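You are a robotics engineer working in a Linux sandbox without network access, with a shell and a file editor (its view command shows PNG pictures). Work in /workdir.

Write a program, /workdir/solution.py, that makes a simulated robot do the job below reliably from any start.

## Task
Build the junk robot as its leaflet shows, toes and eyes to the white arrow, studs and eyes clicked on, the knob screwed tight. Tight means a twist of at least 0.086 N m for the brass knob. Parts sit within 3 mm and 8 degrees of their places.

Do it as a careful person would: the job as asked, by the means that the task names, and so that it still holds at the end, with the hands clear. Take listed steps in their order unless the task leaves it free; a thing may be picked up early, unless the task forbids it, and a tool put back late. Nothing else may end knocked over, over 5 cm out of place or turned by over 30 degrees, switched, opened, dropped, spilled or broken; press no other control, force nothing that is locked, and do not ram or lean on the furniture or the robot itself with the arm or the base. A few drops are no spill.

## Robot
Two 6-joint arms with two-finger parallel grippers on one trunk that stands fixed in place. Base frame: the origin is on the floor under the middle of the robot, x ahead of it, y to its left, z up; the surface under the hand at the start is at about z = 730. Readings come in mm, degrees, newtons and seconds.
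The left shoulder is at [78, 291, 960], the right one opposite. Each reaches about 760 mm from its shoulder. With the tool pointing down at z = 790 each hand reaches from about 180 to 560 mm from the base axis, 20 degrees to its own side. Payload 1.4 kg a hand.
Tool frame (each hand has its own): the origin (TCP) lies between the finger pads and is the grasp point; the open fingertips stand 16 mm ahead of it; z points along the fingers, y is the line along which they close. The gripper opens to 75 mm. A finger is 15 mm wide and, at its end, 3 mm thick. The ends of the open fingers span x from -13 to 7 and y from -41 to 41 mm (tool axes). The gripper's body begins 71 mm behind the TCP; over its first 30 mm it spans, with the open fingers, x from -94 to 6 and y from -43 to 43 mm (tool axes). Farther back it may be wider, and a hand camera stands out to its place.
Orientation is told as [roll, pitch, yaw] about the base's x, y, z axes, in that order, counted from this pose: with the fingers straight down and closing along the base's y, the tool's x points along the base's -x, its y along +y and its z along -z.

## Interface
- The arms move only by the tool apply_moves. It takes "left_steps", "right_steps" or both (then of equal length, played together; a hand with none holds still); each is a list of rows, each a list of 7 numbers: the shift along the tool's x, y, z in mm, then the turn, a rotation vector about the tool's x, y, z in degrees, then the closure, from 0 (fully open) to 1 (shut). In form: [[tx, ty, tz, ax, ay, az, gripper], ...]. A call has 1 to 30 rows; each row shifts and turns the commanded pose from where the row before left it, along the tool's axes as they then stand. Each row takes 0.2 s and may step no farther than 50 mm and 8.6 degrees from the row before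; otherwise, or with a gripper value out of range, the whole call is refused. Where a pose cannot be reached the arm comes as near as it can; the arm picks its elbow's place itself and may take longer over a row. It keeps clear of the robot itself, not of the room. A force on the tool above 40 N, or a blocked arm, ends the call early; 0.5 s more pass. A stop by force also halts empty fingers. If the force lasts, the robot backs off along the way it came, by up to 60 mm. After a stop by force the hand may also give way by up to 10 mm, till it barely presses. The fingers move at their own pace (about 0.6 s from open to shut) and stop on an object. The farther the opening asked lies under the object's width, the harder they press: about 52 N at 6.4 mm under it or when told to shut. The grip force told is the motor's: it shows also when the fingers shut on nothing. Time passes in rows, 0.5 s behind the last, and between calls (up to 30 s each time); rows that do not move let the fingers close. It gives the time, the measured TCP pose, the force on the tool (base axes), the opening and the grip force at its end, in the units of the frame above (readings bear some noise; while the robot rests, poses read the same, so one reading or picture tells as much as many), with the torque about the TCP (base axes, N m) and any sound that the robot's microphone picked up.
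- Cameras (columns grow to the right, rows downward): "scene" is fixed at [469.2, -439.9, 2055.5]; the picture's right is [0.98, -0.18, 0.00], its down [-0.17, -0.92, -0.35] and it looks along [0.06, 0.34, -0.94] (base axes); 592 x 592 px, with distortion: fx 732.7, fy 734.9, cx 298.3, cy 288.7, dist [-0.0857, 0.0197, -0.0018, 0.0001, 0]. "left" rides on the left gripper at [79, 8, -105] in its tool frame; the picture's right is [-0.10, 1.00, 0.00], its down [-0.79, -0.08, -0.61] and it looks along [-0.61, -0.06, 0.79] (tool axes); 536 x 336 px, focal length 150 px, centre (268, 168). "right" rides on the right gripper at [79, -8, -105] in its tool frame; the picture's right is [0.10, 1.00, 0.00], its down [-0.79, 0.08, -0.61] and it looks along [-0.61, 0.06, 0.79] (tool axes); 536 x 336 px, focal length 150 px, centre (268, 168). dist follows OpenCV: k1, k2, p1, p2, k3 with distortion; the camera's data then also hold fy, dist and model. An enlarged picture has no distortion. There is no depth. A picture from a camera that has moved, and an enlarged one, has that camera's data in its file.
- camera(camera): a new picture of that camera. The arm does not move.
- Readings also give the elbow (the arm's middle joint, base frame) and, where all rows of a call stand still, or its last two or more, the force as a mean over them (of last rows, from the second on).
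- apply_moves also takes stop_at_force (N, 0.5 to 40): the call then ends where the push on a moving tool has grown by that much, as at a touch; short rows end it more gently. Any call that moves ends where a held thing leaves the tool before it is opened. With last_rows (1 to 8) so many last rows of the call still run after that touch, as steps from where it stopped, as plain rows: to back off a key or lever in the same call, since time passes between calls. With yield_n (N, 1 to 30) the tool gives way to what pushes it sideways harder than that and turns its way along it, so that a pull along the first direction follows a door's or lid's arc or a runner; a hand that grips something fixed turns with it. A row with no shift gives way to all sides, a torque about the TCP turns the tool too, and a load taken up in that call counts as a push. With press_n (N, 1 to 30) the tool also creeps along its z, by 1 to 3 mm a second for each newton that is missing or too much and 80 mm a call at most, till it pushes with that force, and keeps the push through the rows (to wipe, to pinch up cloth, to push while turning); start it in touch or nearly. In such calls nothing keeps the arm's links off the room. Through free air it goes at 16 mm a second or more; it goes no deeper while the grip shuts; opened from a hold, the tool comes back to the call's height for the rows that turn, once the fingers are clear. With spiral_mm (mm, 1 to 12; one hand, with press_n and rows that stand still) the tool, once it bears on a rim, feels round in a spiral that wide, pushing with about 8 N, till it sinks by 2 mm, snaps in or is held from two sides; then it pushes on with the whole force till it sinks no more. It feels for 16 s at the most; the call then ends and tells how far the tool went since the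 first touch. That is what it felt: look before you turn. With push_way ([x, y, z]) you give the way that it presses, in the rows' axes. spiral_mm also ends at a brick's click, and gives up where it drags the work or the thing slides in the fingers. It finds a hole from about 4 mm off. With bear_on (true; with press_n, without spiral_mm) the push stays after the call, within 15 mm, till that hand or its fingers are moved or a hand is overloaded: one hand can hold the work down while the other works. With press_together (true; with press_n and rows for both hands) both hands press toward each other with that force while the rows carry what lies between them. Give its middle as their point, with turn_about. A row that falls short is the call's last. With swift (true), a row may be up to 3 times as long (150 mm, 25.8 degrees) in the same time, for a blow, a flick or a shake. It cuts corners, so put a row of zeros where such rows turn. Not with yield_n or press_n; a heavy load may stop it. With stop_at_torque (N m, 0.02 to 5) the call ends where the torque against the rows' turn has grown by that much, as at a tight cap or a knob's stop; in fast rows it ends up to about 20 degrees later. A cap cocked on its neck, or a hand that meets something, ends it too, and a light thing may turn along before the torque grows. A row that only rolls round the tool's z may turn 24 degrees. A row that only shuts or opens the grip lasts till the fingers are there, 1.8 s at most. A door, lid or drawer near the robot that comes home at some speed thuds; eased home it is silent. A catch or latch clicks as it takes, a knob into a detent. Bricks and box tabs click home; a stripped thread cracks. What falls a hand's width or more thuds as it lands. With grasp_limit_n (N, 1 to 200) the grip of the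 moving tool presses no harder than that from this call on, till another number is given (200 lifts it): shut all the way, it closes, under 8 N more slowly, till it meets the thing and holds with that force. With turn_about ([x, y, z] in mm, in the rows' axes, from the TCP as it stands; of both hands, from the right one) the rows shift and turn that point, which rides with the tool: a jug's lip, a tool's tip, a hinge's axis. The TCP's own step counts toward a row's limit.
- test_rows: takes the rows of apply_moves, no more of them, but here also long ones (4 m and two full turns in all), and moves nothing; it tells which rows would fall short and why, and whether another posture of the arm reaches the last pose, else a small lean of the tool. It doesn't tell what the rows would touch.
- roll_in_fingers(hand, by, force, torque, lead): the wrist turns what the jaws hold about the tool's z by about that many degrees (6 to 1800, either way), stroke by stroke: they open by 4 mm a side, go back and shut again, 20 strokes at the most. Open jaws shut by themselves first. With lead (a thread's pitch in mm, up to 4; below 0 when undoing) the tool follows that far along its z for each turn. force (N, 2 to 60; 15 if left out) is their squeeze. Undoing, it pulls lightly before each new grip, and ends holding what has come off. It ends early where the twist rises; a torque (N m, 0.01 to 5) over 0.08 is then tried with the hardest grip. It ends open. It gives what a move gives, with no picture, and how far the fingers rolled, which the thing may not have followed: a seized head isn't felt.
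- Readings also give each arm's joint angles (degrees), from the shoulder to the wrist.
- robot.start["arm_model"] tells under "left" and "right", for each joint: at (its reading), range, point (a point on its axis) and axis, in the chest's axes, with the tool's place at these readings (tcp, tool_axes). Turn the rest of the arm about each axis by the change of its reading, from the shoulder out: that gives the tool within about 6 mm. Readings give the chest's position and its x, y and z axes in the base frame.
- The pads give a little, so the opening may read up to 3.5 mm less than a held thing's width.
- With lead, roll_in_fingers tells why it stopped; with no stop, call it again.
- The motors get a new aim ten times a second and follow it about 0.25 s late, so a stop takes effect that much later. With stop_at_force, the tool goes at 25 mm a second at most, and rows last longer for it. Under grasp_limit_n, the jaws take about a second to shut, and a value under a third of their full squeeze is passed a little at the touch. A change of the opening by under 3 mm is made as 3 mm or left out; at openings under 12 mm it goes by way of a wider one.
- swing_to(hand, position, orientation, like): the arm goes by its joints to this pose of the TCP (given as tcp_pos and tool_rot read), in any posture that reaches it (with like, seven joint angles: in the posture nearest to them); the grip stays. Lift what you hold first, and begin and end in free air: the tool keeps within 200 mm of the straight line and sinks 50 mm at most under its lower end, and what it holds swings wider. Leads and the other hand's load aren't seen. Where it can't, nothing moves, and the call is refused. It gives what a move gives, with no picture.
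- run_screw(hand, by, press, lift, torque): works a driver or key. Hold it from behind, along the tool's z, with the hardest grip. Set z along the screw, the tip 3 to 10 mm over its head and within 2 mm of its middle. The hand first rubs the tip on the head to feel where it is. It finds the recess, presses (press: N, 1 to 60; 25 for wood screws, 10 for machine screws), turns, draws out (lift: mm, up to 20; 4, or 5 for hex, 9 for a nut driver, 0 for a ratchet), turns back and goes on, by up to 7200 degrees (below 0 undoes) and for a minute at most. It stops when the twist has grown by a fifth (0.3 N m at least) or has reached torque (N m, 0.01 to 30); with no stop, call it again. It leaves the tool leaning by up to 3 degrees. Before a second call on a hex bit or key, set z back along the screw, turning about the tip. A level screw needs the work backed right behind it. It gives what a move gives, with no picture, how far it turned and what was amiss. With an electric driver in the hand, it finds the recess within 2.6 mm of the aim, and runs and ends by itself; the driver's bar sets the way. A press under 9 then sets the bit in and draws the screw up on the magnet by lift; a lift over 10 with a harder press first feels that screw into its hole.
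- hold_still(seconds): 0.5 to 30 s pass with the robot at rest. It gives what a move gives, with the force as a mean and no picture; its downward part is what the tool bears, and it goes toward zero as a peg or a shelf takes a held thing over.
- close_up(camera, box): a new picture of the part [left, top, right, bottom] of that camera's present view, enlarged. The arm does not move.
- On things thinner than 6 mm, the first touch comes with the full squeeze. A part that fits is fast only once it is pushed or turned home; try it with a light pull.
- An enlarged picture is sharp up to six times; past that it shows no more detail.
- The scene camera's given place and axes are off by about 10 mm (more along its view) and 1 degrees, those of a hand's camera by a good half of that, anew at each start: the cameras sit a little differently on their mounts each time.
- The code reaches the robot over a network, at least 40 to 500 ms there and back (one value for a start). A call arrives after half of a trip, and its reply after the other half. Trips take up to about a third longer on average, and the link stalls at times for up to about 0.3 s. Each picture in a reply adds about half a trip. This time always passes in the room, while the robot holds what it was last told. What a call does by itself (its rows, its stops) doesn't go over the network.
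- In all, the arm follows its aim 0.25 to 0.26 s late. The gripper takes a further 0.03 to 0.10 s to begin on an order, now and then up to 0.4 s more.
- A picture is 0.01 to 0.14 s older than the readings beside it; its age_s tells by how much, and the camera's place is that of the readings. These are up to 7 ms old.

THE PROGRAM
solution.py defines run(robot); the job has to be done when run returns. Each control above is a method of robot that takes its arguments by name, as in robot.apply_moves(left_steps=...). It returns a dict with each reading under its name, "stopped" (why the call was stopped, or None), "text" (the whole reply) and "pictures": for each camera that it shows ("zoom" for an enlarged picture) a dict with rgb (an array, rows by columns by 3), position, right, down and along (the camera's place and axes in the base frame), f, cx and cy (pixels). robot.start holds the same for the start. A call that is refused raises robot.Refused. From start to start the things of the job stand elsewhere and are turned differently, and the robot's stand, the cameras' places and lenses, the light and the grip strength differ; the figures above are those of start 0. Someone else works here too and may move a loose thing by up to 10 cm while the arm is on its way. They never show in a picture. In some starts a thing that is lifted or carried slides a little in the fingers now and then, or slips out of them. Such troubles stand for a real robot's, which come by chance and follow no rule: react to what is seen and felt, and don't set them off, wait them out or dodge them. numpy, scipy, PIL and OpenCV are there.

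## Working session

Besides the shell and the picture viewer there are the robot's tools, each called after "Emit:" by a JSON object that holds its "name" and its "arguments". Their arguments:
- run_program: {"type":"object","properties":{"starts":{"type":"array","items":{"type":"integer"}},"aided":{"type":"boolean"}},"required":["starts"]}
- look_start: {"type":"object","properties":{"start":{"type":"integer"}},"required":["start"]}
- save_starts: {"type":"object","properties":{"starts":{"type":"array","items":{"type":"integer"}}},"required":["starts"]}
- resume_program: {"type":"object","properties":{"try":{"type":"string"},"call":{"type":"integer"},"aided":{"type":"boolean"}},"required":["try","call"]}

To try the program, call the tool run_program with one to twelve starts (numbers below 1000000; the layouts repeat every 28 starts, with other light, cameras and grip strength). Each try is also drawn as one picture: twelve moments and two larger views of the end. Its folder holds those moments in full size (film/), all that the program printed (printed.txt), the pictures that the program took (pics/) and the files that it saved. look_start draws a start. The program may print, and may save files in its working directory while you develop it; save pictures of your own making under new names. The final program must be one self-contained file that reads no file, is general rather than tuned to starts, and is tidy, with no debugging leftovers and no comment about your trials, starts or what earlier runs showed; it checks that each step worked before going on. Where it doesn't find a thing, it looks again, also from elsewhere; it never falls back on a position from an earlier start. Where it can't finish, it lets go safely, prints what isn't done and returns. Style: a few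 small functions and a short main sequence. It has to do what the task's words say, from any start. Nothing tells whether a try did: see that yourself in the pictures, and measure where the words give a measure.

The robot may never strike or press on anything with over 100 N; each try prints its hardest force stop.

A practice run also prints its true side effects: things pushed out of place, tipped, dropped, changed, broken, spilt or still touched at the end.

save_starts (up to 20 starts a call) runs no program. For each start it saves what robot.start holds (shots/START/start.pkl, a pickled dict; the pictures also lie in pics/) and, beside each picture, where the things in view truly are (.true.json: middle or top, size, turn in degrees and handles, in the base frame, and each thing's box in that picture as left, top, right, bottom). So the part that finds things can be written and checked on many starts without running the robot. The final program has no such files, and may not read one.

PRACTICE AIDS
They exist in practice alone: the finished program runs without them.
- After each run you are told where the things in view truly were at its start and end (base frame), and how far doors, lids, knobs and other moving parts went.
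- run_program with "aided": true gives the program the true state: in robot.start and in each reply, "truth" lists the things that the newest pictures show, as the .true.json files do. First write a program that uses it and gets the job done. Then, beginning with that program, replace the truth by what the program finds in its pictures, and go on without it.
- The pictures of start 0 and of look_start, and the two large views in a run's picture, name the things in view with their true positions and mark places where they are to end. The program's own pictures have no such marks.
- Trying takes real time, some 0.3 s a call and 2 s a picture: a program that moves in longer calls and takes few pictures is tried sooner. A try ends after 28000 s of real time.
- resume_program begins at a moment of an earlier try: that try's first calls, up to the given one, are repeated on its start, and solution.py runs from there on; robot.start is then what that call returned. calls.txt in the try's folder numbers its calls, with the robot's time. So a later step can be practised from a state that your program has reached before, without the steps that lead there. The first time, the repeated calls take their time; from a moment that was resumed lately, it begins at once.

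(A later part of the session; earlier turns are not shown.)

```bash
cd /workdir/dev/src; cat 7_cell.py 8_find.py
```

```text
# ---------------------------------------------------------------- the workplace

OPEN = 16.0
FIRM, LIGHT = 200, 8


class Part(Body):
    """One of the things of the job; it is sure once the pictures leave no doubt about how it lies."""

    def __init__(self, kind):
        super().__init__(kind, None)
        self.regrips, self.sure = 0, False


class Cell:
    """The robot and what it knows of the things around it."""

    def __init__(self, robot):
        self.scene, self.arms = Camera(robot, "scene"), []
        self.parts = [Part(k) for k in (STAND, SHOE, SHOE, REEL, REEL, CHINA, CHINA, TIN, STUD, STUD, COG, LIMB, LIMB,
                                        COLLAR, HEAD, EYEBALL, EYEBALL, DOME, BLUE, KNOB)]
        self.stand, self.tin, self.head = (next(p for p in self.parts if p.shape is k) for k in (STAND, TIN, HEAD))
        self.arms += [Arm(robot, side, self.arms) for side in ("left", "right")]
        self.board, self.easel, self.fixed = None, None, [Body(TRUNK, np.eye(4))]
        self.phantoms, self.changed = [], False

    def other(self, arm):
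        return self.arms[arm is self.arms[0]]

    def resting(self, *but):
        return [p for p in self.parts if p.T is not None and p not in but and all(p is not a.held for a in self.arms)]

    def built(self, *but):
        return [p for p in self.resting(*but) if p.rides(self.stand)]

    def loose(self, *kinds):
        return [p for p in self.resting(self.stand) if not p.carrier and p.shape in (kinds or [p.shape])]

    def screens(self):
        """All that may hide something from a camera."""
        bodies = [p for p in self.parts if p.T is not None] + [self.board, self.fixed[0]]
        for arm in self.arms:
            for body in arm.whole(laden=False):
                body.attach(arm.camera)
                bodies.append(body)
        return bodies


def way_is_free(arm, a, b, obstacles, slack):
    """Whether the straight way between two postures keeps clear; near its ends, slack will do."""
    length = abs(b - a) @ [450, 400, 350, 240, 170, 130]
    for t in RANDOM.permutation(np.linspace(0, 1, int(length / 40) + 3)[1:-1]):
        wanted = min(14, slack[0] + t * length / 15, slack[1] + (1 - t) * length / 15)
        if clearance(arm.bodies(a + t * (b - a)), obstacles) < wanted:
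            return False
    return True


def escape(arm, q, obstacles):
    """Postures on a straight way from q out into the open."""
    T, gap = arm.tool(q), clearance(arm.bodies(q), obstacles, OPEN)
    back, trials = -T[:3, 2], [(2 * gap - 5, [q])]
    along = (T @ arm.hold)[:3, 2] if arm.held else T[:3, 0] * np.sign(T[2, 0])
    for way in unit(np.array([back, Z, back + Z, back * [1, 1, 0.1], along, along + back])) if gap < OPEN else ():
        path, gaps = [q], [gap]
        while gaps[-1] < OPEN and len(path) < 14 and gaps[-1] > min(gap - 2, 1):
            ahead = arm.solve(shift(way * 10 * len(path)) @ T)
            if leeway(ahead) < -DEG:
                break
            path.append(ahead)
            gaps.append(clearance(arm.bodies(ahead), obstacles, OPEN))
            trials.append((min(gaps[1:]) + gaps[-1] - 0.3 * len(path) - 5 * max(0, min(gap, 6) - min(gaps)), list(path)))
    return max(trials, key=lambda t: t[0])[1]


def step_aside(arm, q, attempt):
    """A posture near q: at first one straight above it, later also one drawn in or shifted at random."""
    choice = RANDOM.integers(3) * (attempt > 7)
    if choice == 1:
        drawn_in = np.r_[q[0], RANDOM.uniform([-60, -10, 0], [0, 40, 60]) * DEG, q[4:] * RANDOM.uniform(0.5, 1)]
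        return q + RANDOM.uniform(0.1, 1) * (drawn_in - q)
    way = RANDOM.normal(0, 45, 3) if choice else Z * RANDOM.uniform(20, min(50 + 25 * attempt, 240))
    return arm.solve(shift(way) @ arm.tool(q))


def route(arm, start, goal, obstacles):
    """Joint waypoints from one posture to another around the obstacles, or None. Ways grow from both ends until they meet."""
    def branch(path):
        return path, clearance(arm.bodies(path[-1]), obstacles) - 2

    def joins(a, b):
        return way_is_free(arm, a[0][-1], b[0][-1], obstacles, (a[1], b[1]))

    trees = [branch([start])], [branch([goal])]
    if joins(trees[0][0], trees[1][0]):
        return [goal]
    for attempt in range(500):
        own, other = trees[attempt % 2], trees[1 - attempt % 2]
        parent = own[RANDOM.integers(len(own)) * (attempt > 20)]
        new = branch(parent[0] + [step_aside(arm, parent[0][-1], attempt)])
        if leeway(new[0][-1]) > 0 and new[1] >= min(12, parent[1]) and joins(parent, new):
            own.append(new)
            for partner in other[:1] + other[1:][-2:]:
                if joins(new, partner):
                    return (new[0] + partner[0][::-1])[::1 - attempt % 2 * 2][1:]
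    return None


def move(cell, arm, goal):
    """Take an arm to a posture, round all that is in its way."""
    other, way = cell.other(arm).whole(), None
    obstacles = cell.fixed + cell.resting() + other
    if clearance(arm.whole(goal), other) > -15:
        out, home = escape(arm, arm.q, obstacles), escape(arm, goal, obstacles)[::-1]
        way = route(arm, out[-1], home[0], obstacles)
    if way is None:
        raise Blocked(f"no free way for the {arm.side} arm")
    arm.bias = arm.bias * np.exp(-(norm(goal - arm.q) / 0.5) ** 2)
    for leg, pace in ((out[1:], 10), (way, 25 if arm.held else 33), (home[1:], 10)):
        if leg:
            arm.glide(leg, pace)


def travel(cell, arm, goal):
    """Take an arm to a posture; the other arm makes room where it has to."""
    try:
        if goal is not arm.q:
            move(cell, arm, goal)
    except Blocked:
        move(cell, cell.other(arm), folded(cell, cell.other(arm)))
        move(cell, arm, goal)


def folded(cell, arm):
    """The posture in which an arm is at its side, out of the scene camera's view of the board."""
    postures = [np.array([swing * arm.sign, -25, 25, 70, 0, 0]) * DEG for swing in range(75, 0, -15)]
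    return next((q for q in postures if clearance(arm.bodies(q), cell.fixed) > 10), postures[-1])


def park(cell, *arms):
    for arm in arms or cell.arms:
        if abs(folded(cell, arm) - arm.q).max() > 3 * DEG:
            travel(cell, arm, folded(cell, arm))


def aiming(arm, target, distance, bearing, lean, dip=0.0):
    """The posture whose camera looks at a target from a distance, the tool leaning toward a bearing."""
    R = rot(Z * bearing) @ rot(-Y * lean) @ DOWN
    sight = R @ rot(Y * dip) @ arm.mount[:3, 2]
    return arm.solve(pose(R, target - distance * sight - R @ arm.mount[:3, 3]))


def measure_mount(arm):
    """Find where a hand's camera truly sits, from its pictures of the fingers."""
    lens, shots = Body(None, arm.mount), []
    lens.gain = arm.camera.gain
    for opening in (25, 70):
        arm.grip(opening)
        view = arm.camera.view(apply(arm.T, [0, 0, 4]), 36)
        view.camera = lens
        shots.append((view, fingers(np.eye(4), arm.gap)))
    results = []
    for _ in range(5):
        lens.T = arm.mount
        for (view, pair), doubt, reaches in zip(shots, (6, 2), ((70, 20, 8, 3), (20, 8, 4, 3))):
            score = fit([view], pair, {lens: doubt * spread(1, 0.09)}, [Body(HAND, shift(Z * 8))], reaches).min()
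        results.append((score, lens.T))
    score, arm.mount = max(results, key=lambda r: r[0])
    arm.refresh()
    return score


def learn_errors(arm):
    """Fit the arm's error model to the places where its camera was found."""
    scale = np.r_[25, 25, 3, [3 * DEG] * 6, np.array([0.01, 2, 3, 6, 6, 0.01]) * DEG, spread(1, 0.4)]

    def misses(x):
        return np.array([twist(arm.links(q, x * scale)[-1] @ arm.mount, T) / spread(1, 0.23) for q, T in arm.sightings])

    x = arm.errors / scale
    for _ in range(4):
        now = misses(x)
        trust = 1 / np.sqrt(1 + (norm(now) / max(2 * np.median(norm(now)), 3)) ** 4)[:, None]
        J = np.array([((misses(x + 1e-3 * e) - now) * trust).ravel() / 1e-3 for e in np.eye(len(x))])
        x = x - np.linalg.solve(J @ J.T + np.eye(len(x)), J @ (now * trust).ravel() + x)
    arm.errors, arm.bias = x * scale, np.zeros(6)
    arm.refresh()


def calibrate(cell, arm):
    """Look at the board from many sides and learn how the arm's readings are off."""
    marks, wanted = [cell.board] + cell.resting(), 12
    park(cell, cell.other(arm))
    for attempt in range(2000):
        known = len(arm.sightings)
        target = apply(cell.board.T, RANDOM.uniform([-130, -80, 0], [130, 80, 0]))
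        bearing = heading(target - arm.shoulder) + (known > 1) * RANDOM.uniform(0.2, 1.3) * (-1) ** (known // 3)
        q = aiming(arm, target, RANDOM.uniform(220, 420), bearing, RANDOM.uniform(-15, 25 + 40 * (known > 2)) * DEG,
                   RANDOM.uniform(15, 35) * DEG)
        berth = 70 if known < 3 else 35
        if leeway(q) < 2 * DEG or clearance(arm.bodies(q), cell.fixed + cell.resting(), berth) < berth:
            continue
        travel(cell, arm, q)
        view, start, results = arm.camera.view(target, 170), arm.camera.T, []
        if known < 2:
            balance(cell, view)
        doubt = 16 if known == 0 else 6 if known < 4 else 3
        for _ in range(4):
            arm.camera.T = start
            reach = int(view.f * doubt / 60) + 7
            scores = fit([view], marks, {arm.camera: doubt * spread(1, 0.17)}, cell.screens(), (reach, reach // 3, 4, 3))
            results.append((np.sort(scores)[-6:].mean(), arm.camera.T))
            if results[-1][0] > 0.6:
                break
        score, found = max(results, key=lambda r: r[0])
        log(arm.side, "sight", len(results), score, twist(start, found))
        if score > 0.5:
            arm.sightings.append((arm.q, found))
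            learn_errors(arm)
            cell.fixed[0].T = about(arm.shoulder, Z * arm.errors[3] / 2) @ shift(arm.errors[:3])
        if len(arm.sightings) == wanted:
            log(arm.errors[:3], arm.errors[3:15] / DEG, arm.errors[15:18], arm.errors[18:] / DEG)
            return
    raise Trouble(f"the {arm.side} camera does not find the board")


def snap(*a):
    pass


def log(*a):
    print(*[np.round(x, 2) if isinstance(x, (float, np.ndarray)) else x for x in a], flush=True)
# ---------------------------------------------------------------- finding things

def ground(cell, points):
    """Height of the board or the table under each point."""
    on_board = (abs(apply(inv(cell.board.T), points)[..., :2]) < BOARD.pieces[0].half[:2]).all(-1)
    return cell.board.T[2, 3] - 12 * ~on_board


def ray(view, pixels):
    u = (pixels - view.middle) / view.f
    return np.concatenate([u, np.ones_like(u[..., :1])], -1) @ view.camera.T[:3, :3].T


def settle(cell, body, eye):
    """Slide a body along the line of sight until it lies on what is under it."""
    sight = (body.centre - eye) / (body.centre - eye)[2]
    for _ in range(3):
        points = apply(body.T, np.vstack([body.shape.cloud, body.shape.corners]))
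        body.T = shift(sight * (ground(cell, points) - points[:, 2]).max()) @ body.T


def paint(view, bodies, canvas, values=None, corner=0, scale=1):
    """Draw the bodies' pieces on a canvas from far to near."""
    pieces = [(apply(b.T, p.corners), p.colour) for b in bodies for p in b.shape.pieces]
    depths = [apply(inv(view.camera.T), corners)[:, 2].min() for corners, _ in pieces]
    for n in np.argsort(depths)[::-1]:
        if depths[n] > 5:
            hull = cv2.convexHull(np.rint((view.pixels(pieces[n][0]) - corner) * scale * 8).astype(np.int32))
            cv2.fillConvexPoly(canvas, hull, values[pieces[n][1]] if values else 1, shift=3)
    return canvas


def ways_to_lie(cell, kind, place):
    """Orientations that a part may have at a place: resting on a face, or leaning over the board's edge."""
    out = abs(apply(inv(cell.board.T), place)[:2]) - BOARD.pieces[0].half[:2]
    outward = cell.board.T[:3, out.argmax()] * np.sign(apply(inv(cell.board.T), place)[out.argmax()])
    leans = [a for a in (11, 28, 45, 60) if abs(out.max()) < kind.radius * (1 + (kind is LIMB)) and a * kind.radius < 1150]
    for lean, rest in [(0, r) for r in kind.rests] + [(a, r) for a in leans for r in kind.rests if abs(r[2, 2]) > 0.99 or a < 15]:
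        count = 1 if kind.plain and abs(rest[2, 2]) > 0.99 else int(np.clip(kind.radius * 1.3, 18, 60))
        yield lean, [rot(np.cross(Z, outward) * lean * DEG) @ rot(Z * 2 * np.pi * n / count) @ rest for n in range(count)]


def best_guesses(cell, view, maps, kind, frame):
    """For each way to lie, the pose in which a kind of part covers the colours in a frame of the picture best."""
    eye, sight = view.camera.T[:3, 3], ray(view, frame[:2] + frame[2:] / 2)
    place = eye + sight * (cell.board.T[2, 3] + min(kind.centre[2], 30) - eye[2]) / sight[2]
    density = view.f / apply(inv(view.camera.T), place)[2]
    scale = min(1, (10 + 0.45 * kind.radius) / kind.radius / density)
    half = int(1.2 * kind.radius * density * scale) + 4
    reach = half + int(0.4 * half + (frame[2:].max() / 3 + 35 * density * (kind.radius > 40)) * scale)
    corner = view.pixels(place) - reach / scale
    names = sorted({p.colour for p in kind.pieces} - set(VAGUE))
    crops = [cv2.warpAffine(maps[n], np.c_[2 * np.eye(2), -corner] * scale, (2 * reach, 2 * reach)) for n in names]
    values, guesses = {n: k + 1 for k, n in enumerate(names + VAGUE)}, []
    for lean, turns in ways_to_lie(cell, kind, place):
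        trials = []
        for R in turns:
            body = Body(kind, pose(R, place - R @ kind.centre))
            stamp = paint(view, [body], np.zeros((2 * half, 2 * half), np.uint8), values,
                          view.pixels(place) - half / scale, scale)
            masks = [np.float32(stamp == values[n]) for n in names]
            masks = [m / np.sqrt(m.sum() + 9) / sum(np.sqrt(k.sum()) for k in masks) for m in masks]
            rim = np.float32((cv2.dilate(stamp, np.ones((5, 5))) > 0) & (stamp == 0))
            masks[names.index(kind.pieces[0].colour)] -= 0.8 * rim / rim.sum()
            match = sum(cv2.matchTemplate(c, np.float32(m), cv2.TM_CCORR) for c, m in zip(crops, masks))
            _, score, _, at = cv2.minMaxLoc(match)
            body.T = shift(eye + ray(view, corner + np.add(at, half) / scale) * view.f / density - place) @ body.T
            trials.append((score, lean, body))
        trials.sort(key=lambda t: -t[0])
        opposite = [t for t in trials if np.trace(t[2].T[:3, :3].T @ trials[0][2].T[:3, :3]) < 0]
        guesses += trials[:1] + opposite[:1]
    top = max(g[0] for g in guesses)
    return sorted([g for g in guesses if g[0] > max(0.3, top - 0.15)], key=lambda g: g[1] / 500 - g[0])[:6]


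def colour_maps(cell, view, kinds, screens):
    """For each colour of these kinds, where the picture (at half size) shows it, apart from known things."""
    sight = ray(view, np.dstack(np.meshgrid(*[np.arange(0, n, 8) for n in view.size])))
    eye = view.camera.T[:3, 3]
    below = apply(inv(cell.board.T), eye + sight * (cell.board.T[2, 3] - eye[2]) / np.minimum(sight[..., 2:], -0.01))
    known = paint(view, [b for b in screens if b is not cell.board], np.zeros(view.size[::-1], np.uint8))
    free = cv2.dilate(known, np.ones((3, 3)))[::2, ::2] == 0
    table = (abs(below[..., :2]) < [420, 230 + 120 * (TIN in kinds)]).all(-1)
    free &= table.repeat(4, 0).repeat(4, 1)[:free.shape[0], :free.shape[1]]
    tint = tints(view.smooth[::2, ::2] * view.camera.gain)
    return {name: np.float32(likeness(tint, COLOURS[name]) * free) for name in {p.colour for k in kinds for p in k.pieces}}


def credit(views, body, screens, edge_score):
    """How believable a fitted pose is; most parts lie as they are meant to."""
    up = abs(body.T[2, 2]) if body.shape.ends_alike else body.T[2, 2]
    return edge_score * np.sqrt(colour_match(views, body, screens)) - 0.03 * (up < 0.999) - 0.03 * (up < 0.75)


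def right_way_round(views, body, screens):
    """A body's pose, or that pose turned by half a turn if its marks clearly show there instead."""
    def evidence(T):
        marks, others = Body(kind.marks, T), [Body(kind, T)] + [b for b in screens if b is not body]
        colours, piece = map(np.concatenate, zip(*[surface(view, marks, others) for view in views]))
        return (likeness(tints(colours), kind.marks.colours[piece].T) - 0.35).sum()

    kind = body.shape
    poses = [kind.flipped(body.T, axis) for axis in [0 * X, Z] + [X, Y] * (kind is HEAD)]
    scores = [evidence(T) + 5 * (T is poses[0]) for T in poses] if kind.marks else [0]
    log("  marks", np.array(scores)) if kind.marks else 0
    return poses[np.argmax(scores)]


def proposals(cell, view, kinds, screens):
    """Scored poses for parts of these kinds in one picture."""
    maps, found = colour_maps(cell, view, kinds, screens), []
    for kind in kinds:
        mask = sum(maps[piece.colour] for piece in kind.pieces[:1 + (kind is REEL)]) > 0.5
        mask = cv2.morphologyEx(np.uint8(mask), cv2.MORPH_OPEN, np.ones((2, 2)))
        for blob in cv2.connectedComponentsWithStats(cv2.dilate(mask, np.ones((2, 2))))[2][1:] * [2, 2, 2, 2, 4]:
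            depth = (cell.board.T[2, 3] - view.camera.T[2, 3]) / ray(view, blob[:2] + blob[2:4] / 2)[2]
            if not 0.6 * kind.pieces[0].radius < np.sqrt(blob[4]) * depth / view.f < 3 * kind.radius:
                continue
            for _, lean, body in best_guesses(cell, view, maps, kind, blob[:4]):
                tilt = 0.12 if lean or 0.1 < abs(body.T[2, 2]) < 0.99 else 1e-4
                for reaches in ((int(3 * view.f / depth) + 4, 4), (3, 3)):
                    settle(cell, body, view.camera.T[:3, 3])
                    score = fit([view], [body], {body: [1.5, 1.5, 0.01, tilt, tilt, 0.1]}, screens, reaches)[0]
                found.append((credit([view], body, screens, score), body))
    return found


def overlap(a, b):
    return any(p.distance(apply(inv(b.T) @ a.T, [q.centre for q in a.shape.pieces])).min() < 1
               for p in b.shape.pieces) or clearance([a], [b]) < -3


def recognise(cell, view):
    """Give a pose to each part that has none and that shows in a picture."""
    for large in (True, False):
        kinds = [k for k in dict.fromkeys(p.shape for p in cell.parts if p.T is None) if (k.radius > 30) == large]
        for score, body in sorted(proposals(cell, view, kinds, cell.screens()) if kinds else [], key=lambda f: -f[0]):
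            lost = [p for p in cell.parts if p.T is None and p.shape is body.shape]
            taken = cell.resting() + [p for p in cell.phantoms if p.shape is body.shape]
            if lost and score > 0.3 and not any(overlap(body, p) for p in taken):
                body.T = right_way_round([view], body, cell.screens())
                lost[0].T, lost[0].sure = body.T, score > 0.5 and body.T[2, 2] > 0.9999 and not on_edge(cell, body)
                log("found", body.shape.name, score, body.centre, np.arccos(body.T[2, 2].clip(-1, 1)) / DEG, lost[0].sure)


def on_edge(cell, body):
    return np.ptp(ground(cell, apply(body.T, body.shape.corners))) > 0


def notice_changes(cell, view):
    """Forget the poses of those loose parts that a picture does not show where they were."""
    notice_turning(cell, view)
    for part in cell.loose():
        size = part.shape.radius * view.f / norm(part.centre - view.camera.T[:3, 3])
        if size < 8 or not view.inside(view.pixels(part.centre), size):
            continue
        body, screens = Body(part.shape, part.T), [b for b in cell.screens() if b is not part]
        if (len(surface(view, body, screens)[1]) > 0.5 * len(surface(view, body, [])[1]) + 5
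                and colour_match([view], body, screens) < 0.2
                and fit([view], [body], {body: spread(1, 1)}, screens, (5, 3))[0] < 0.3):
            log("gone", part.shape.name, part.centre)
            part.T, cell.changed = None, True


def notice_turning(cell, view):
    """Correct the poses of the stand and of the head on it where a picture clearly shows them otherwise."""
    for part, doubt in ((cell.stand, flat(3, 8)), (cell.head, flat(0.01, 20))):
        bodies = [p for p in cell.built() if p.rides(part)]
        if bodies and cell.tin.rides(cell.stand):
            start, scores = part.T, []
            for free, reaches in ((flat(0.5, 0.3), (4, 3)), (doubt, (25, 8, 4, 3))):
                part.T = start
                scores.append(fit([view], bodies, {part: free}, cell.screens(), reaches).sum())
            if scores[1] < 1.2 * scores[0] + 0.15:
                part.T = start
            else:
                log("turned", part.shape.name, np.array(scores), twist(start, part.T) / spread(1, 1))


def survey(cell):
    """One sharp picture of the board and its surroundings, joined from enlarged ones."""
    camera = cell.scene
    spots = camera.pixels(apply(cell.board.T, [[x, y, z] for x in range(-380, 400, 20) for y in range(-220, 240, 20)
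                                               for z in (0, 100 * (abs(x) < 260 and abs(y) < 170))]))
    spots = spots[((spots > 0) & (spots < camera.size)).all(1)]
    side = max(camera.data["f"] * 250 / norm(cell.board.centre - camera.T[:3, 3]), camera.size[0] / 6.2)
    tiles = [camera.zoom(spots.min(0) + (n + 0.5) * side, side * 0.53) for n in np.unique((spots - spots.min(0)) // side, axis=0)]
    f = min(t.f for t in tiles)
    middle = np.max([t.middle * f / t.f for t in tiles], 0)
    size = (middle + np.max([(t.size - t.middle) * f / t.f for t in tiles], 0)).astype(int)
    rgb = np.zeros((*size[::-1], 3), np.uint8)
    for t in tiles:
        warp = np.c_[np.eye(2) * f / t.f, middle - t.middle * f / t.f]
        cv2.warpAffine(t.rgb, warp, size, rgb, cv2.INTER_LINEAR, cv2.BORDER_TRANSPARENT)
    return View({"rgb": rgb, "f": f, "cx": middle[0] + 0.5, "cy": middle[1] + 0.5}, camera)


def greenness(colours):
    red, blue, _ = tints(colours)
    return -(red + blue) / 2


def find_board(cell):
    """The board's pose, roughly: where a grey rectangle of its size lies on the green table."""
    view, step = View(cell.scene.data, cell.scene), 6
    places = np.dstack(np.meshgrid(np.arange(50, 900, step), np.arange(-450, 550, step), BOARD_LEVEL))
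    colours = view.colours(cell.scene.pixels(places))
    green, lit = greenness(colours), (tints(colours)[2] > -0.7) & view.inside(cell.scene.pixels(places))
    grey = np.float32(np.sign(np.percentile(green[lit], 90) - 0.065 - green) * lit)
    trials = []
    for turn in np.arange(-90, 90, 2) * DEG:
        offsets = np.dstack(np.meshgrid(*[np.arange(-60, 61) * step] * 2)) @ rot(Z * turn)[:2, :2]
        outside = (abs(offsets) - BOARD.pieces[0].half[:2]).max(2)
        _, score, _, at = cv2.minMaxLoc(cv2.filter2D(grey, -1, np.select([abs(outside + 20) < 20, abs(outside - 20) < 20], [1.0, -1.0])))
        trials.append((score, pose(rot(Z * turn), places[at[1], at[0]])))
    T = max(trials, key=lambda t: t[0])[1]
    T = T if T[:3, 1] @ T[:3, 3] > 0 else T @ pose(rot(Z * np.pi))
    cell.board, cell.easel = Body(BOARD, T), Body(EASEL, T @ shift([30, 185, -12]))
    cell.fixed += [cell.board, cell.easel, Body(TABLE, T), Body(WALL, T)]


def find_easel(cell, view):
    """Where the leaflet stands: along its foot the table's green ends."""
    def step(T):
        green = greenness(view.colours(view.pixels(apply(T, strips))))
        return np.minimum(green[:2].mean(0) - green[2:].mean(0), 0.1).sum()

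    strips = np.dstack(np.meshgrid(np.arange(-210, 211, 10), [-7, -3, 3, 7], 0))
    cell.easel.T = max((cell.board.T @ pose(rot(Z * turn * DEG), (x, y, -12)) for turn in range(-16, 17)
                        for x in range(-100, 160, 15) for y in range(195, 300, 3)), key=step)


def balance(cell, view):
    """Set a camera's gain so that the board looks middle grey."""
    view.camera.gain *= 128 / np.median(surface(view, cell.board, cell.screens())[0], 0)


def align_scene(cell):
    """Correct the scene camera's pose on the board's edges, then find the parts."""
    whole, start, trials = cell.scene.view(cell.board.centre, 360), cell.scene.T, []
    for _ in range(4):
        cell.scene.T = start
        score = fit([whole], [cell.board], {cell.scene: [7, 7, 15, .012, .012, .015]}, cell.screens(), (40, 12, 4, 3))
        trials.append((score[0], cell.scene.T))
    cell.scene.T = max(trials, key=lambda t: t[0])[1]
    view = survey(cell)
    log("board", fit([view], [cell.board], {cell.scene: [5, 5, 8, .004, .004, .002]}, cell.screens(), (6, 4, 3)))
    balance(cell, view)
    find_easel(cell, whole)
    recognise(cell, view)
```

```bash
cd /workdir/dev/src; cat 9a_plan.py
```

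```text
# ---------------------------------------------------------------- choosing grips

FRONT = rot(X * np.pi / 2)


class Seat:
    """Where a part belongs: on which host, at what pose there, and how far its peg stands out from that."""

    def __init__(self, kind, host, place, peg, R=EYE):
        self.kind, self.host, self.local, self.peg = kind, host, pose(R, place), peg
        self.level, self.part, self.fast = R[2, 2] < 0.5, None, False
        self.turns = [(pose(rot(Z * spin * DEG)) @ about(kind.centre, Y * flip), 0 if kind.plain else abs(spin) / 140)
                      for spin in range(-kind.swing, kind.swing + 1, 15) for flip in (0, np.pi)[:1 + kind.ends_alike]]

    def at(self, out=0.0):
        """The part's pose when it is so far out along the peg."""
        return self.host.T @ self.local @ shift(Z * out)

    def lose(self):
        """Give up the part as not being on the peg after all."""
        self.part.carrier = self.part.local = self.part = None
        raise Trouble(f"the {self.kind.name} is not on its peg")


class Grip:
    """One way for an arm to take a part: the tool's pose in the part's frame, and the width there."""

    def __init__(self, arm, local, width):
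        self.arm, self.local, self.width = arm, local, width


def strain(q):
    """How unwelcome a posture is."""
    spare = leeway(q)
    return np.where(spare < 0, np.inf, np.exp(-abs(spare) / (6 * DEG)) + 0.15 * q[..., 4] ** 2 + 0.045 * q[..., 5] ** 2)


def tool_on(point, bearing, lean):
    """The tool's pose, in a part's frame, for taking it at a point."""
    R = rot(Z * (bearing + 90) * DEG) @ rot(-Y * lean * DEG) @ DOWN
    return pose(R, point - R @ [3 * -R[2, 0] - 0.5, 0, 11 if point[2] < 15 else 6])


@cache
def catalogue(kind):
    """All grips on a kind of part: tool poses, widths, and a number shared by those that differ only by its symmetry."""
    def closes_freely(T):
        return clearance(fingers(T, width + 1) + [Body(HAND, T)], part, 1) > 0 and clearance(fingers(T, width + 8), part, 3) > 2.2

    entries, part = [], [Body(kind, np.eye(4))]
    for point, width, bearings in kind.grips:
        for bearing in [0] if bearings is ALL_ROUND else np.r_[bearings, np.add(bearings, 180)]:
            for lean in np.arange(-180, 180, 7.5):
                tool = next(filter(closes_freely, (shift(Z * up) @ tool_on(point, bearing, lean) for up in np.arange(0, 4, 0.7))), None)
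                spins = () if tool is None else np.arange(0, 360, 15) * DEG if bearings is ALL_ROUND else [0]
                entries += [(pose(rot(Z * spin)) @ tool, width, len(entries) + n * (not kind.plain))
                            for n, spin in enumerate(spins)]
    return [np.array(column) for column in zip(*entries)]


class Chances:
    """What each grip of the catalogue costs each arm on a part that lies at T, leaving aside what is around it."""

    def __init__(self, cell, kind, T):
        self.arms, self.T, (self.tools, self.widths, _) = cell.arms, T, catalogue(kind)
        upward = T[2] @ self.tools
        i = np.flatnonzero((abs(upward[:, 1]) < 0.55) & (upward[:, 2] < -0.45))
        tools, spans = T @ self.tools[i], np.ones((len(i), 1, 3))
        spans[:, 0, 1] = self.widths[i] / 2 + 7
        tips = box((-7, 6), (-1, 1), (16,)) * spans @ tools[:, :3, :3].swapaxes(1, 2) + tools[:, None, :3, 3]
        self.lifts, self.costs = np.zeros(len(upward)), np.full((2, len(upward)), np.inf, np.float32)
        self.lifts[i] = lifts = (ground(cell, tips) + 1.8 - tips[..., 2]).max(1, initial=0)
        tools[:, 2, 3] += lifts
        for costs, arm in zip(self.costs, cell.arms):
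            costs[i] = (0.7 * strain(arm.solve(tools)) + 0.3 * strain(arm.solve(shift(Z * 25) @ tools))
                        + 1.2 * (1 + tools[:, 2, 2]) + abs(tools[:, 2, 1]) + np.where(lifts < 5, 0.1 * lifts, np.inf))
        self.costs = (self.costs + 0.3 * (self.widths != self.widths[0])).ravel()

    def grip(self, n):
        side, n = divmod(n, len(self.tools))
        return Grip(self.arms[side], shift(self.T[2, :3] * self.lifts[n]) @ self.tools[n], self.widths[n])

    def ranked(self):
        return [(self.costs[n], self.grip(n)) for n in np.argsort(self.costs)[:np.isfinite(self.costs).sum()]]


def room(cell, grip, T, part, spare):
    """The clearance of an arm that has a part at T between its fingers, with spare mm of opening."""
    bodies = grip.arm.bodies(grip.arm.solve(T @ grip.local), grip.width + spare, False)
    return clearance(bodies, cell.fixed + cell.resting(part), 9)


def crowding(cell, grip, T, part):
    """How unwelcome a grip is for what lies around it."""
    gaps = []
    for height in (0, 8, 25):
        gaps.append(room(cell, grip, shift(Z * height) @ T, part, 12))
        if gaps[-1] < len(gaps):
            return np.inf
    return 0.15 * (9 - gaps[1])


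def seat_costs(arm, tools, seat):
    """What it costs an arm to seat a part with each of its turns and each of these grips, leaving aside what is around."""
    turns, extra = map(np.array, zip(*seat.turns))
    tip, tools = seat.at(seat.peg + 12), turns[:, None] @ tools
    askew = np.arcsin(unit(tip[:3, 3] - arm.shoulder) @ tip[:3, 2])
    strains = strain(arm.solve(tip @ tools.reshape(-1, 4, 4))).reshape(tools.shape[:2])
    return strains + 2 * (1 + tools[..., 2, 2]) ** 2 + 2 * askew ** 2 + extra[:, None] + norm(tools[..., :2, 3]) ** 2 / 1000


def mountings(cell, grip, part, seat):
    """The cheapest way to seat a part held so: cost, the part's turn on the seat, and how far out it is let go."""
    best, costs = (np.inf, None, None), seat_costs(grip.arm, grip.local, seat)[:, 0]
    fall = np.clip(seat.peg - 20, 0, 40)
    for n in np.argsort(costs):
        if costs[n] >= min(best[0], 5):
            break
        turn, reached = seat.turns[n][0], np.inf
        for out in np.linspace(seat.peg + 12, 0, int(seat.peg / 15) + 3):
            T = seat.at(out) @ turn
            if leeway(grip.arm.solve(T @ grip.local)) < 0 or room(cell, grip, T, part, 6) < (3 if out and fall else 0.5):
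                break
            reached = out
        if reached <= fall and costs[n] + reached / 30 < best[0]:
            best = costs[n] + reached / 30, turn, reached
    return best


def awkwardness(cell, part, T):
    """How bad a place is for a part: far from both shoulders, close to the trunk or close to other things."""
    body = Body(part.shape, T)
    far = min(norm((body.centre - arm.shoulder)[:2]) for arm in cell.arms)
    cramped = 30 - clearance([body], cell.resting(part), 30) + 0.4 * max(0, 150 - norm((body.centre - cell.stand.centre)[:2]))
    return max(far - 520, 0) / 30 + max(310 - body.centre[0], 0) / 20 + cramped / 15 + on_edge(cell, body)


def free_places(cell, part, rests=None):
    """Poses in which a part could be laid on the board, clear of the others."""
    kind, places, others = part.shape, [], cell.resting(part)
    rests = rests or ([EYE, DOWN] if kind.ends_alike else kind.rests if part.T[2, 2] < 0.5 else [EYE])
    for _ in range(2500):
        R = rot(Z * RANDOM.uniform(0, 2 * np.pi)) @ rests[RANDOM.integers(len(rests))]
        spot = apply(cell.board.T, [*RANDOM.uniform(-1, 1, 2) * (BOARD.pieces[0].half[:2] - min(kind.radius, 45) - 8), 0])
        T = pose(R, spot - R @ kind.centre * [1, 1, 0] - Z * (kind.corners @ R[2]).min())
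        if len(places) < 250 and norm((spot - cell.stand.centre)[:2]) > 110 and clearance([Body(kind, T)], others) > 14:
            places.append(T)
    return places


def cheapest_chain(steps, finish):
    """The cheapest (place, grip) pairs that lead from place 0 to a finish: take, lay down, take, and so on."""
    levels = [finish]
    for _ in range(3 * (len(steps) > 1)):
        levels.append((steps[1:] + (steps[1:] + levels[-1]).min(1)[:, None]).min(0) + 0.8)
    hops = np.argmin([(steps[0] + level).min() for level in levels])
    chain = [(0, np.argmin(steps[0] + levels[hops]))]
    for level in levels[:hops][::-1]:
        place = 1 + np.argmin(steps[1:, chain[-1][1]] + (steps[1:] + level).min(1))
        chain += [(place, chain[-1][1]), (place, np.argmin(steps[place] + level))]
    return chain


def way_to_seat(cell, part, seat, places):
    """The cost of bringing a part to its seat, the first grip, and where that lays it down (None: on the seat)."""
    chances, (tools, _, sorts) = [Chances(cell, part.shape, T) for T in [part.T] + places], catalogue(part.shape)
    steps, sorts = np.float32([c.costs for c in chances]), np.r_[sorts, sorts + len(sorts)]
    finish = np.float32([seat_costs(arm, tools, seat).min(0) for arm in cell.arms]).ravel()
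    best, checked = (9.0, None, None), set()

    def cost():
        return sum(steps[pair] for pair in chain) + 0.4 * (len(chain) - 1) + finish[last]

    for attempt in range(400):
        chain = cheapest_chain(steps, finish)
        last = chain[-1][1]
        if cost() > best[0] - 0.1 - 0.005 * attempt:
            break
        for place, n in set(chain) - checked:
            extra = crowding(cell, chances[place].grip(n), chances[place].T, part)
            steps[place, n] += extra
            steps[place] += min(extra, 0.1) * (place > 0)
        if sorts[last] not in checked:
            finish[sorts == sorts[last]] = mountings(cell, chances[chain[-1][0]].grip(last), part, seat)[0]
        checked |= {*chain, sorts[last]}
        if cost() < best[0]:
            best = cost(), chances[0].grip(chain[0][1]), chances[chain[1][0]].T if len(chain) > 1 else None
    return best


def next_move(cell, seat):
    """Which part to take, by which grip (None: it has to be dragged), and where to lay it for a new grip."""
    loose = [part for part in cell.loose(seat.kind) if part.sure]
    if not loose:
        raise Trouble(f"no {seat.kind.name} is in sight")
    plans = [(*way_to_seat(cell, part, seat, []), part) for part in loose]
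    if min(plan[0] - plan[3].regrips for plan in plans) > 2.2:
        plans += [(*way_to_seat(cell, part, seat, free_places(cell, part)), part) for part in loose]
    cost, grip, T, part = min(plans, key=lambda plan: (plan[0], awkwardness(cell, plan[3], plan[3].T)))
    log("  plan", cost)
    return part, grip, T


def way_aside(cell, part, holds, rests=None):
    """The best of these grips (with their costs) for laying a part down in easy reach, and where; or None twice."""
    places = np.array(free_places(cell, part, rests))
    bad = np.array([awkwardness(cell, part, T) + max(T[0, 3] + 60 - cell.stand.T[0, 3], 0) / 150 + 2 * (1 - abs(T[2, 2])) for T in places])
    bad += angle(places[:, :3, 0], cell.stand.T[:3, 0]) / 2 * (part.shape is HEAD)
    bad += 9 * (norm(places[:, :3, 3] - part.T[:3, 3]) < 80) * (not part.carrier)
    costs = np.array([cost + bad + strain(grip.arm.solve(places @ grip.local)) for cost, grip in holds])
    for n in np.argsort(costs, axis=None)[:min(np.isfinite(costs).sum(), 300)]:
        grip, T = holds[n // len(places)][1], places[n % len(places)]
        if crowding(cell, grip, shift(Z * 2 * bool(part.carrier)) @ T, part) < 0.8:
            return grip, T
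    return None, None


def free_grips(cell, part, most):
    """Some grips, with their costs, that take a part where it lies."""
    found = []
    for cost, grip in Chances(cell, part.shape, part.T).ranked():
        cost += crowding(cell, grip, part.T, part) if len(found) < most else np.inf
        found += [(cost, grip)] * int(cost < np.inf)
    return found


def good_pulls(cell, part):
    """Shifts that would slide a part to a better place, with their costs, the best first."""
    now, pulls, others = awkwardness(cell, part, part.T), [], cell.resting(part)
    gap, level = clearance([part], others, 3), ground(cell, apply(part.T, part.shape.corners)).max()
    for _ in range(250):
        pull = rot(Z * RANDOM.uniform(0, 2 * np.pi)) @ X * RANDOM.uniform(20, 130)
        way = [Body(part.shape, shift(step) @ part.T) for step in np.linspace(pull / 8, pull, 8)]
        levels = ground(cell, np.array([body.centre for body in way]))
        beyond = (abs(apply(inv(cell.board.T), way[-1].centre)[:2]) - BOARD.pieces[0].half[:2]).max()
        cost = awkwardness(cell, part, way[-1].T) + norm(pull) / 150 + (levels.min() < level)
        if cost < now - 0.1 and levels.max() <= level and beyond < 45:
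            pulls.append((cost + 2 * (clearance(way, others, 3) < gap - 1), pull))
    return sorted(pulls, key=lambda p: p[0])


def fingertip_on(arm, top):
    """A pose, drawn at random, in which the shut fingers stand on a point."""
    corners, (aside, roll) = box((-6.5, 5.5), (-2.5, 2.5), (16,)), RANDOM.uniform(-1, 1, 2)
    lean = np.interp(norm((top - arm.shoulder)[:2]), [400, 740], [0, 64]) + RANDOM.uniform(-10, 10)
    R = rot(Z * (heading(top - arm.shoulder) + 0.4 * aside)) @ rot(-Y * lean * DEG) @ DOWN @ rot(Z * 1.5 * roll)
    return pose(R, top - R @ corners[np.argmin(corners @ R[2])])


def best_drag(cell, part):
    """An arm, a tool pose and a shift by which a fingertip, set on a part, draws it to a better place; or None."""
    def free(arm, T):
        return leeway(q := arm.solve(T)) > DEG and clearance(arm.bodies(q, 0.1), cell.fixed + cell.resting(part), 3) >= 3

    skin, starts = apply(part.T, part.shape.skin[:, :3]), []
    for point in apply(part.T, [handle[0] for handle in part.shape.grips]):
        top = np.r_[point[:2], skin[norm((skin - point)[:, :2]) < 6, 2].max()]
        starts += [(arm, T) for arm in cell.arms * 150 if free(arm, T := fingertip_on(arm, top)) and free(arm, shift(Z * 22) @ T)]
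    trials = [(cost + strain(arm.solve(T)) + strain(arm.solve(shift(pull) @ T)), arm, T, pull)
              for cost, pull in good_pulls(cell, part)[:40] for arm, T in starts]
    for _, arm, T, pull in sorted(trials, key=lambda t: t[0]):
        if all(free(arm, shift(step) @ T) for step in np.linspace(pull, pull / 5, 5)):
            return arm, T, pull
    return None


def handy_grips(cell, kind):
    """The usual grips on a kind of part that can take it somewhere on the bare board."""
    spots = RANDOM.uniform(-1, 1, (150, 3)) * [220, 135, 0]
    chances = [Chances(cell, kind, cell.board.T @ pose(rot(Z * RANDOM.uniform(0, 2 * np.pi)), spot)) for spot in spots]
    costs, (_, widths, sorts), grips = np.array([c.costs for c in chances]), catalogue(kind), {}
    for n in np.argsort(costs.min(0))[:(costs.min(0) < 1.2).sum()]:
        place, sort = chances[costs[:, n].argmin()], (n // len(sorts), sorts[n % len(sorts)])
        grip = place.grip(n)
        if sort not in grips and grip.width == widths[0]:
            if clearance(grip.arm.hand(place.T @ grip.local, grip.width), cell.fixed, 1) >= 1:
                grips[sort] = grip
    return list(grips.values())


def best_turn(cell, seat):
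    """By how much to turn the stand so that an arm works well at a seat."""
    stand, start, best = cell.stand, cell.stand.T, (np.inf, 0)
    grips, senses = handy_grips(cell, seat.kind), {-1, 0, 1}
    for turn in sorted(np.arange(-260, 270, 10) * DEG, key=abs):
        stand.T, bother = start @ pose(rot(Z * turn)), 0.4 * (turn != 0) + 0.25 * abs(turn)
        if bother + 0.4 > best[0] or turn and len(free_grips(cell, stand, 2)) < 2:
            senses.discard(np.sign(turn))
        if np.sign(turn) in senses:
            grips.sort(key=lambda grip: seat_costs(grip.arm, grip.local, seat).min())
            costs = sorted(min(mountings(cell, grip, None, seat)[0], 4) for grip in grips[:12])
            best = min(best, (bother + np.mean(costs[:4]), turn))
    stand.T = start
    log("  best turn", best[0], best[1] / DEG)
    return best[1]


def free_turn(cell, grip, part, wanted):
    """How much of a wanted turn about its own axis a grip can give a part."""
    start, reached = part.T, 0
    for turn in np.linspace(0, wanted, int(abs(wanted) / (8 * DEG)) + 2):
        part.T = start @ pose(rot(Z * turn))
        if leeway(grip.arm.solve(part.T @ grip.local)) < 3 * DEG or room(cell, grip, part.T, part, 14) < 2.5:
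            break
        reached = turn
    part.T = start
    return reached


def turning_grip(cell, part, wanted):
    """The grip that turns a part most of the wanted way, and how far that is."""
    trials = [(cost + 3 * abs(wanted - turn), grip, turn) for cost, grip in Chances(cell, part.shape, part.T).ranked()
              if (turn := free_turn(cell, grip, part, wanted))]
    if not trials:
        raise Trouble(f"no grip turns the {part.shape.name}")
    return min(trials, key=lambda t: t[0])[1:]


def viewpoint(cell, arm, point, across, screens, work=()):
    """The worth of the best posture for seeing a point, square to a direction (None: from above), and that posture."""
    spots, obstacles = point + 7 * np.vstack([EYE, -EYE[:2], 0 * X]), [*cell.fixed, *cell.resting(), *work]
    best = -np.inf, None
    for n in range(1500):
        if n > 300 and best[1] is not None:
            break
        bearing = heading(point - arm.shoulder) + RANDOM.uniform(-1.2, 1.2)
        aside = rot(Z * bearing) @ Y * RANDOM.uniform(-90, 90)
        q = aiming(arm, point + aside, RANDOM.uniform(150, 300), bearing, RANDOM.uniform(-10, 95) * DEG,
                   RANDOM.uniform(5, 35) * DEG) if n else arm.q
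        camera = arm.tool(q) @ arm.mount
        if leeway(q) < 0 or min(arm.tool(q)[2, 3], camera[2, 3]) < BOARD_LEVEL + 65:
            continue
        sight = point - camera[:3, 3]
        worth = min(-unit(sight)[2] if across is None else np.sin(angle(sight, across)), 0.85) - norm(sight) / 400 - (0.2 + 0.15 * strain(q)) * (n > 0)
        if worth + 1 > best[0] and angle(sight, camera[:3, 2]) < 40 * DEG:
            worth += visible(camera[:3, 3], spots, screens + arm.bodies(q)).mean()
            if worth > best[0] and clearance(arm.bodies(q), obstacles, 20) >= 20:
                best = worth, q
    return best


def watch(cell, arm, worker, postures, point):
    """Bring an arm's camera to where it sees a point that the other arm works at, from another side."""
    own = point - (worker.tool(postures[0]) @ worker.mount)[:3, 3]
    work = [b for q in postures for b in worker.whole(q)]
    q = viewpoint(cell, arm, point, own, cell.resting() + worker.bodies(postures[0], laden=False), work)[1]
    if q is None:
        raise Trouble("no place from which to watch")
    travel(cell, arm, q)
```

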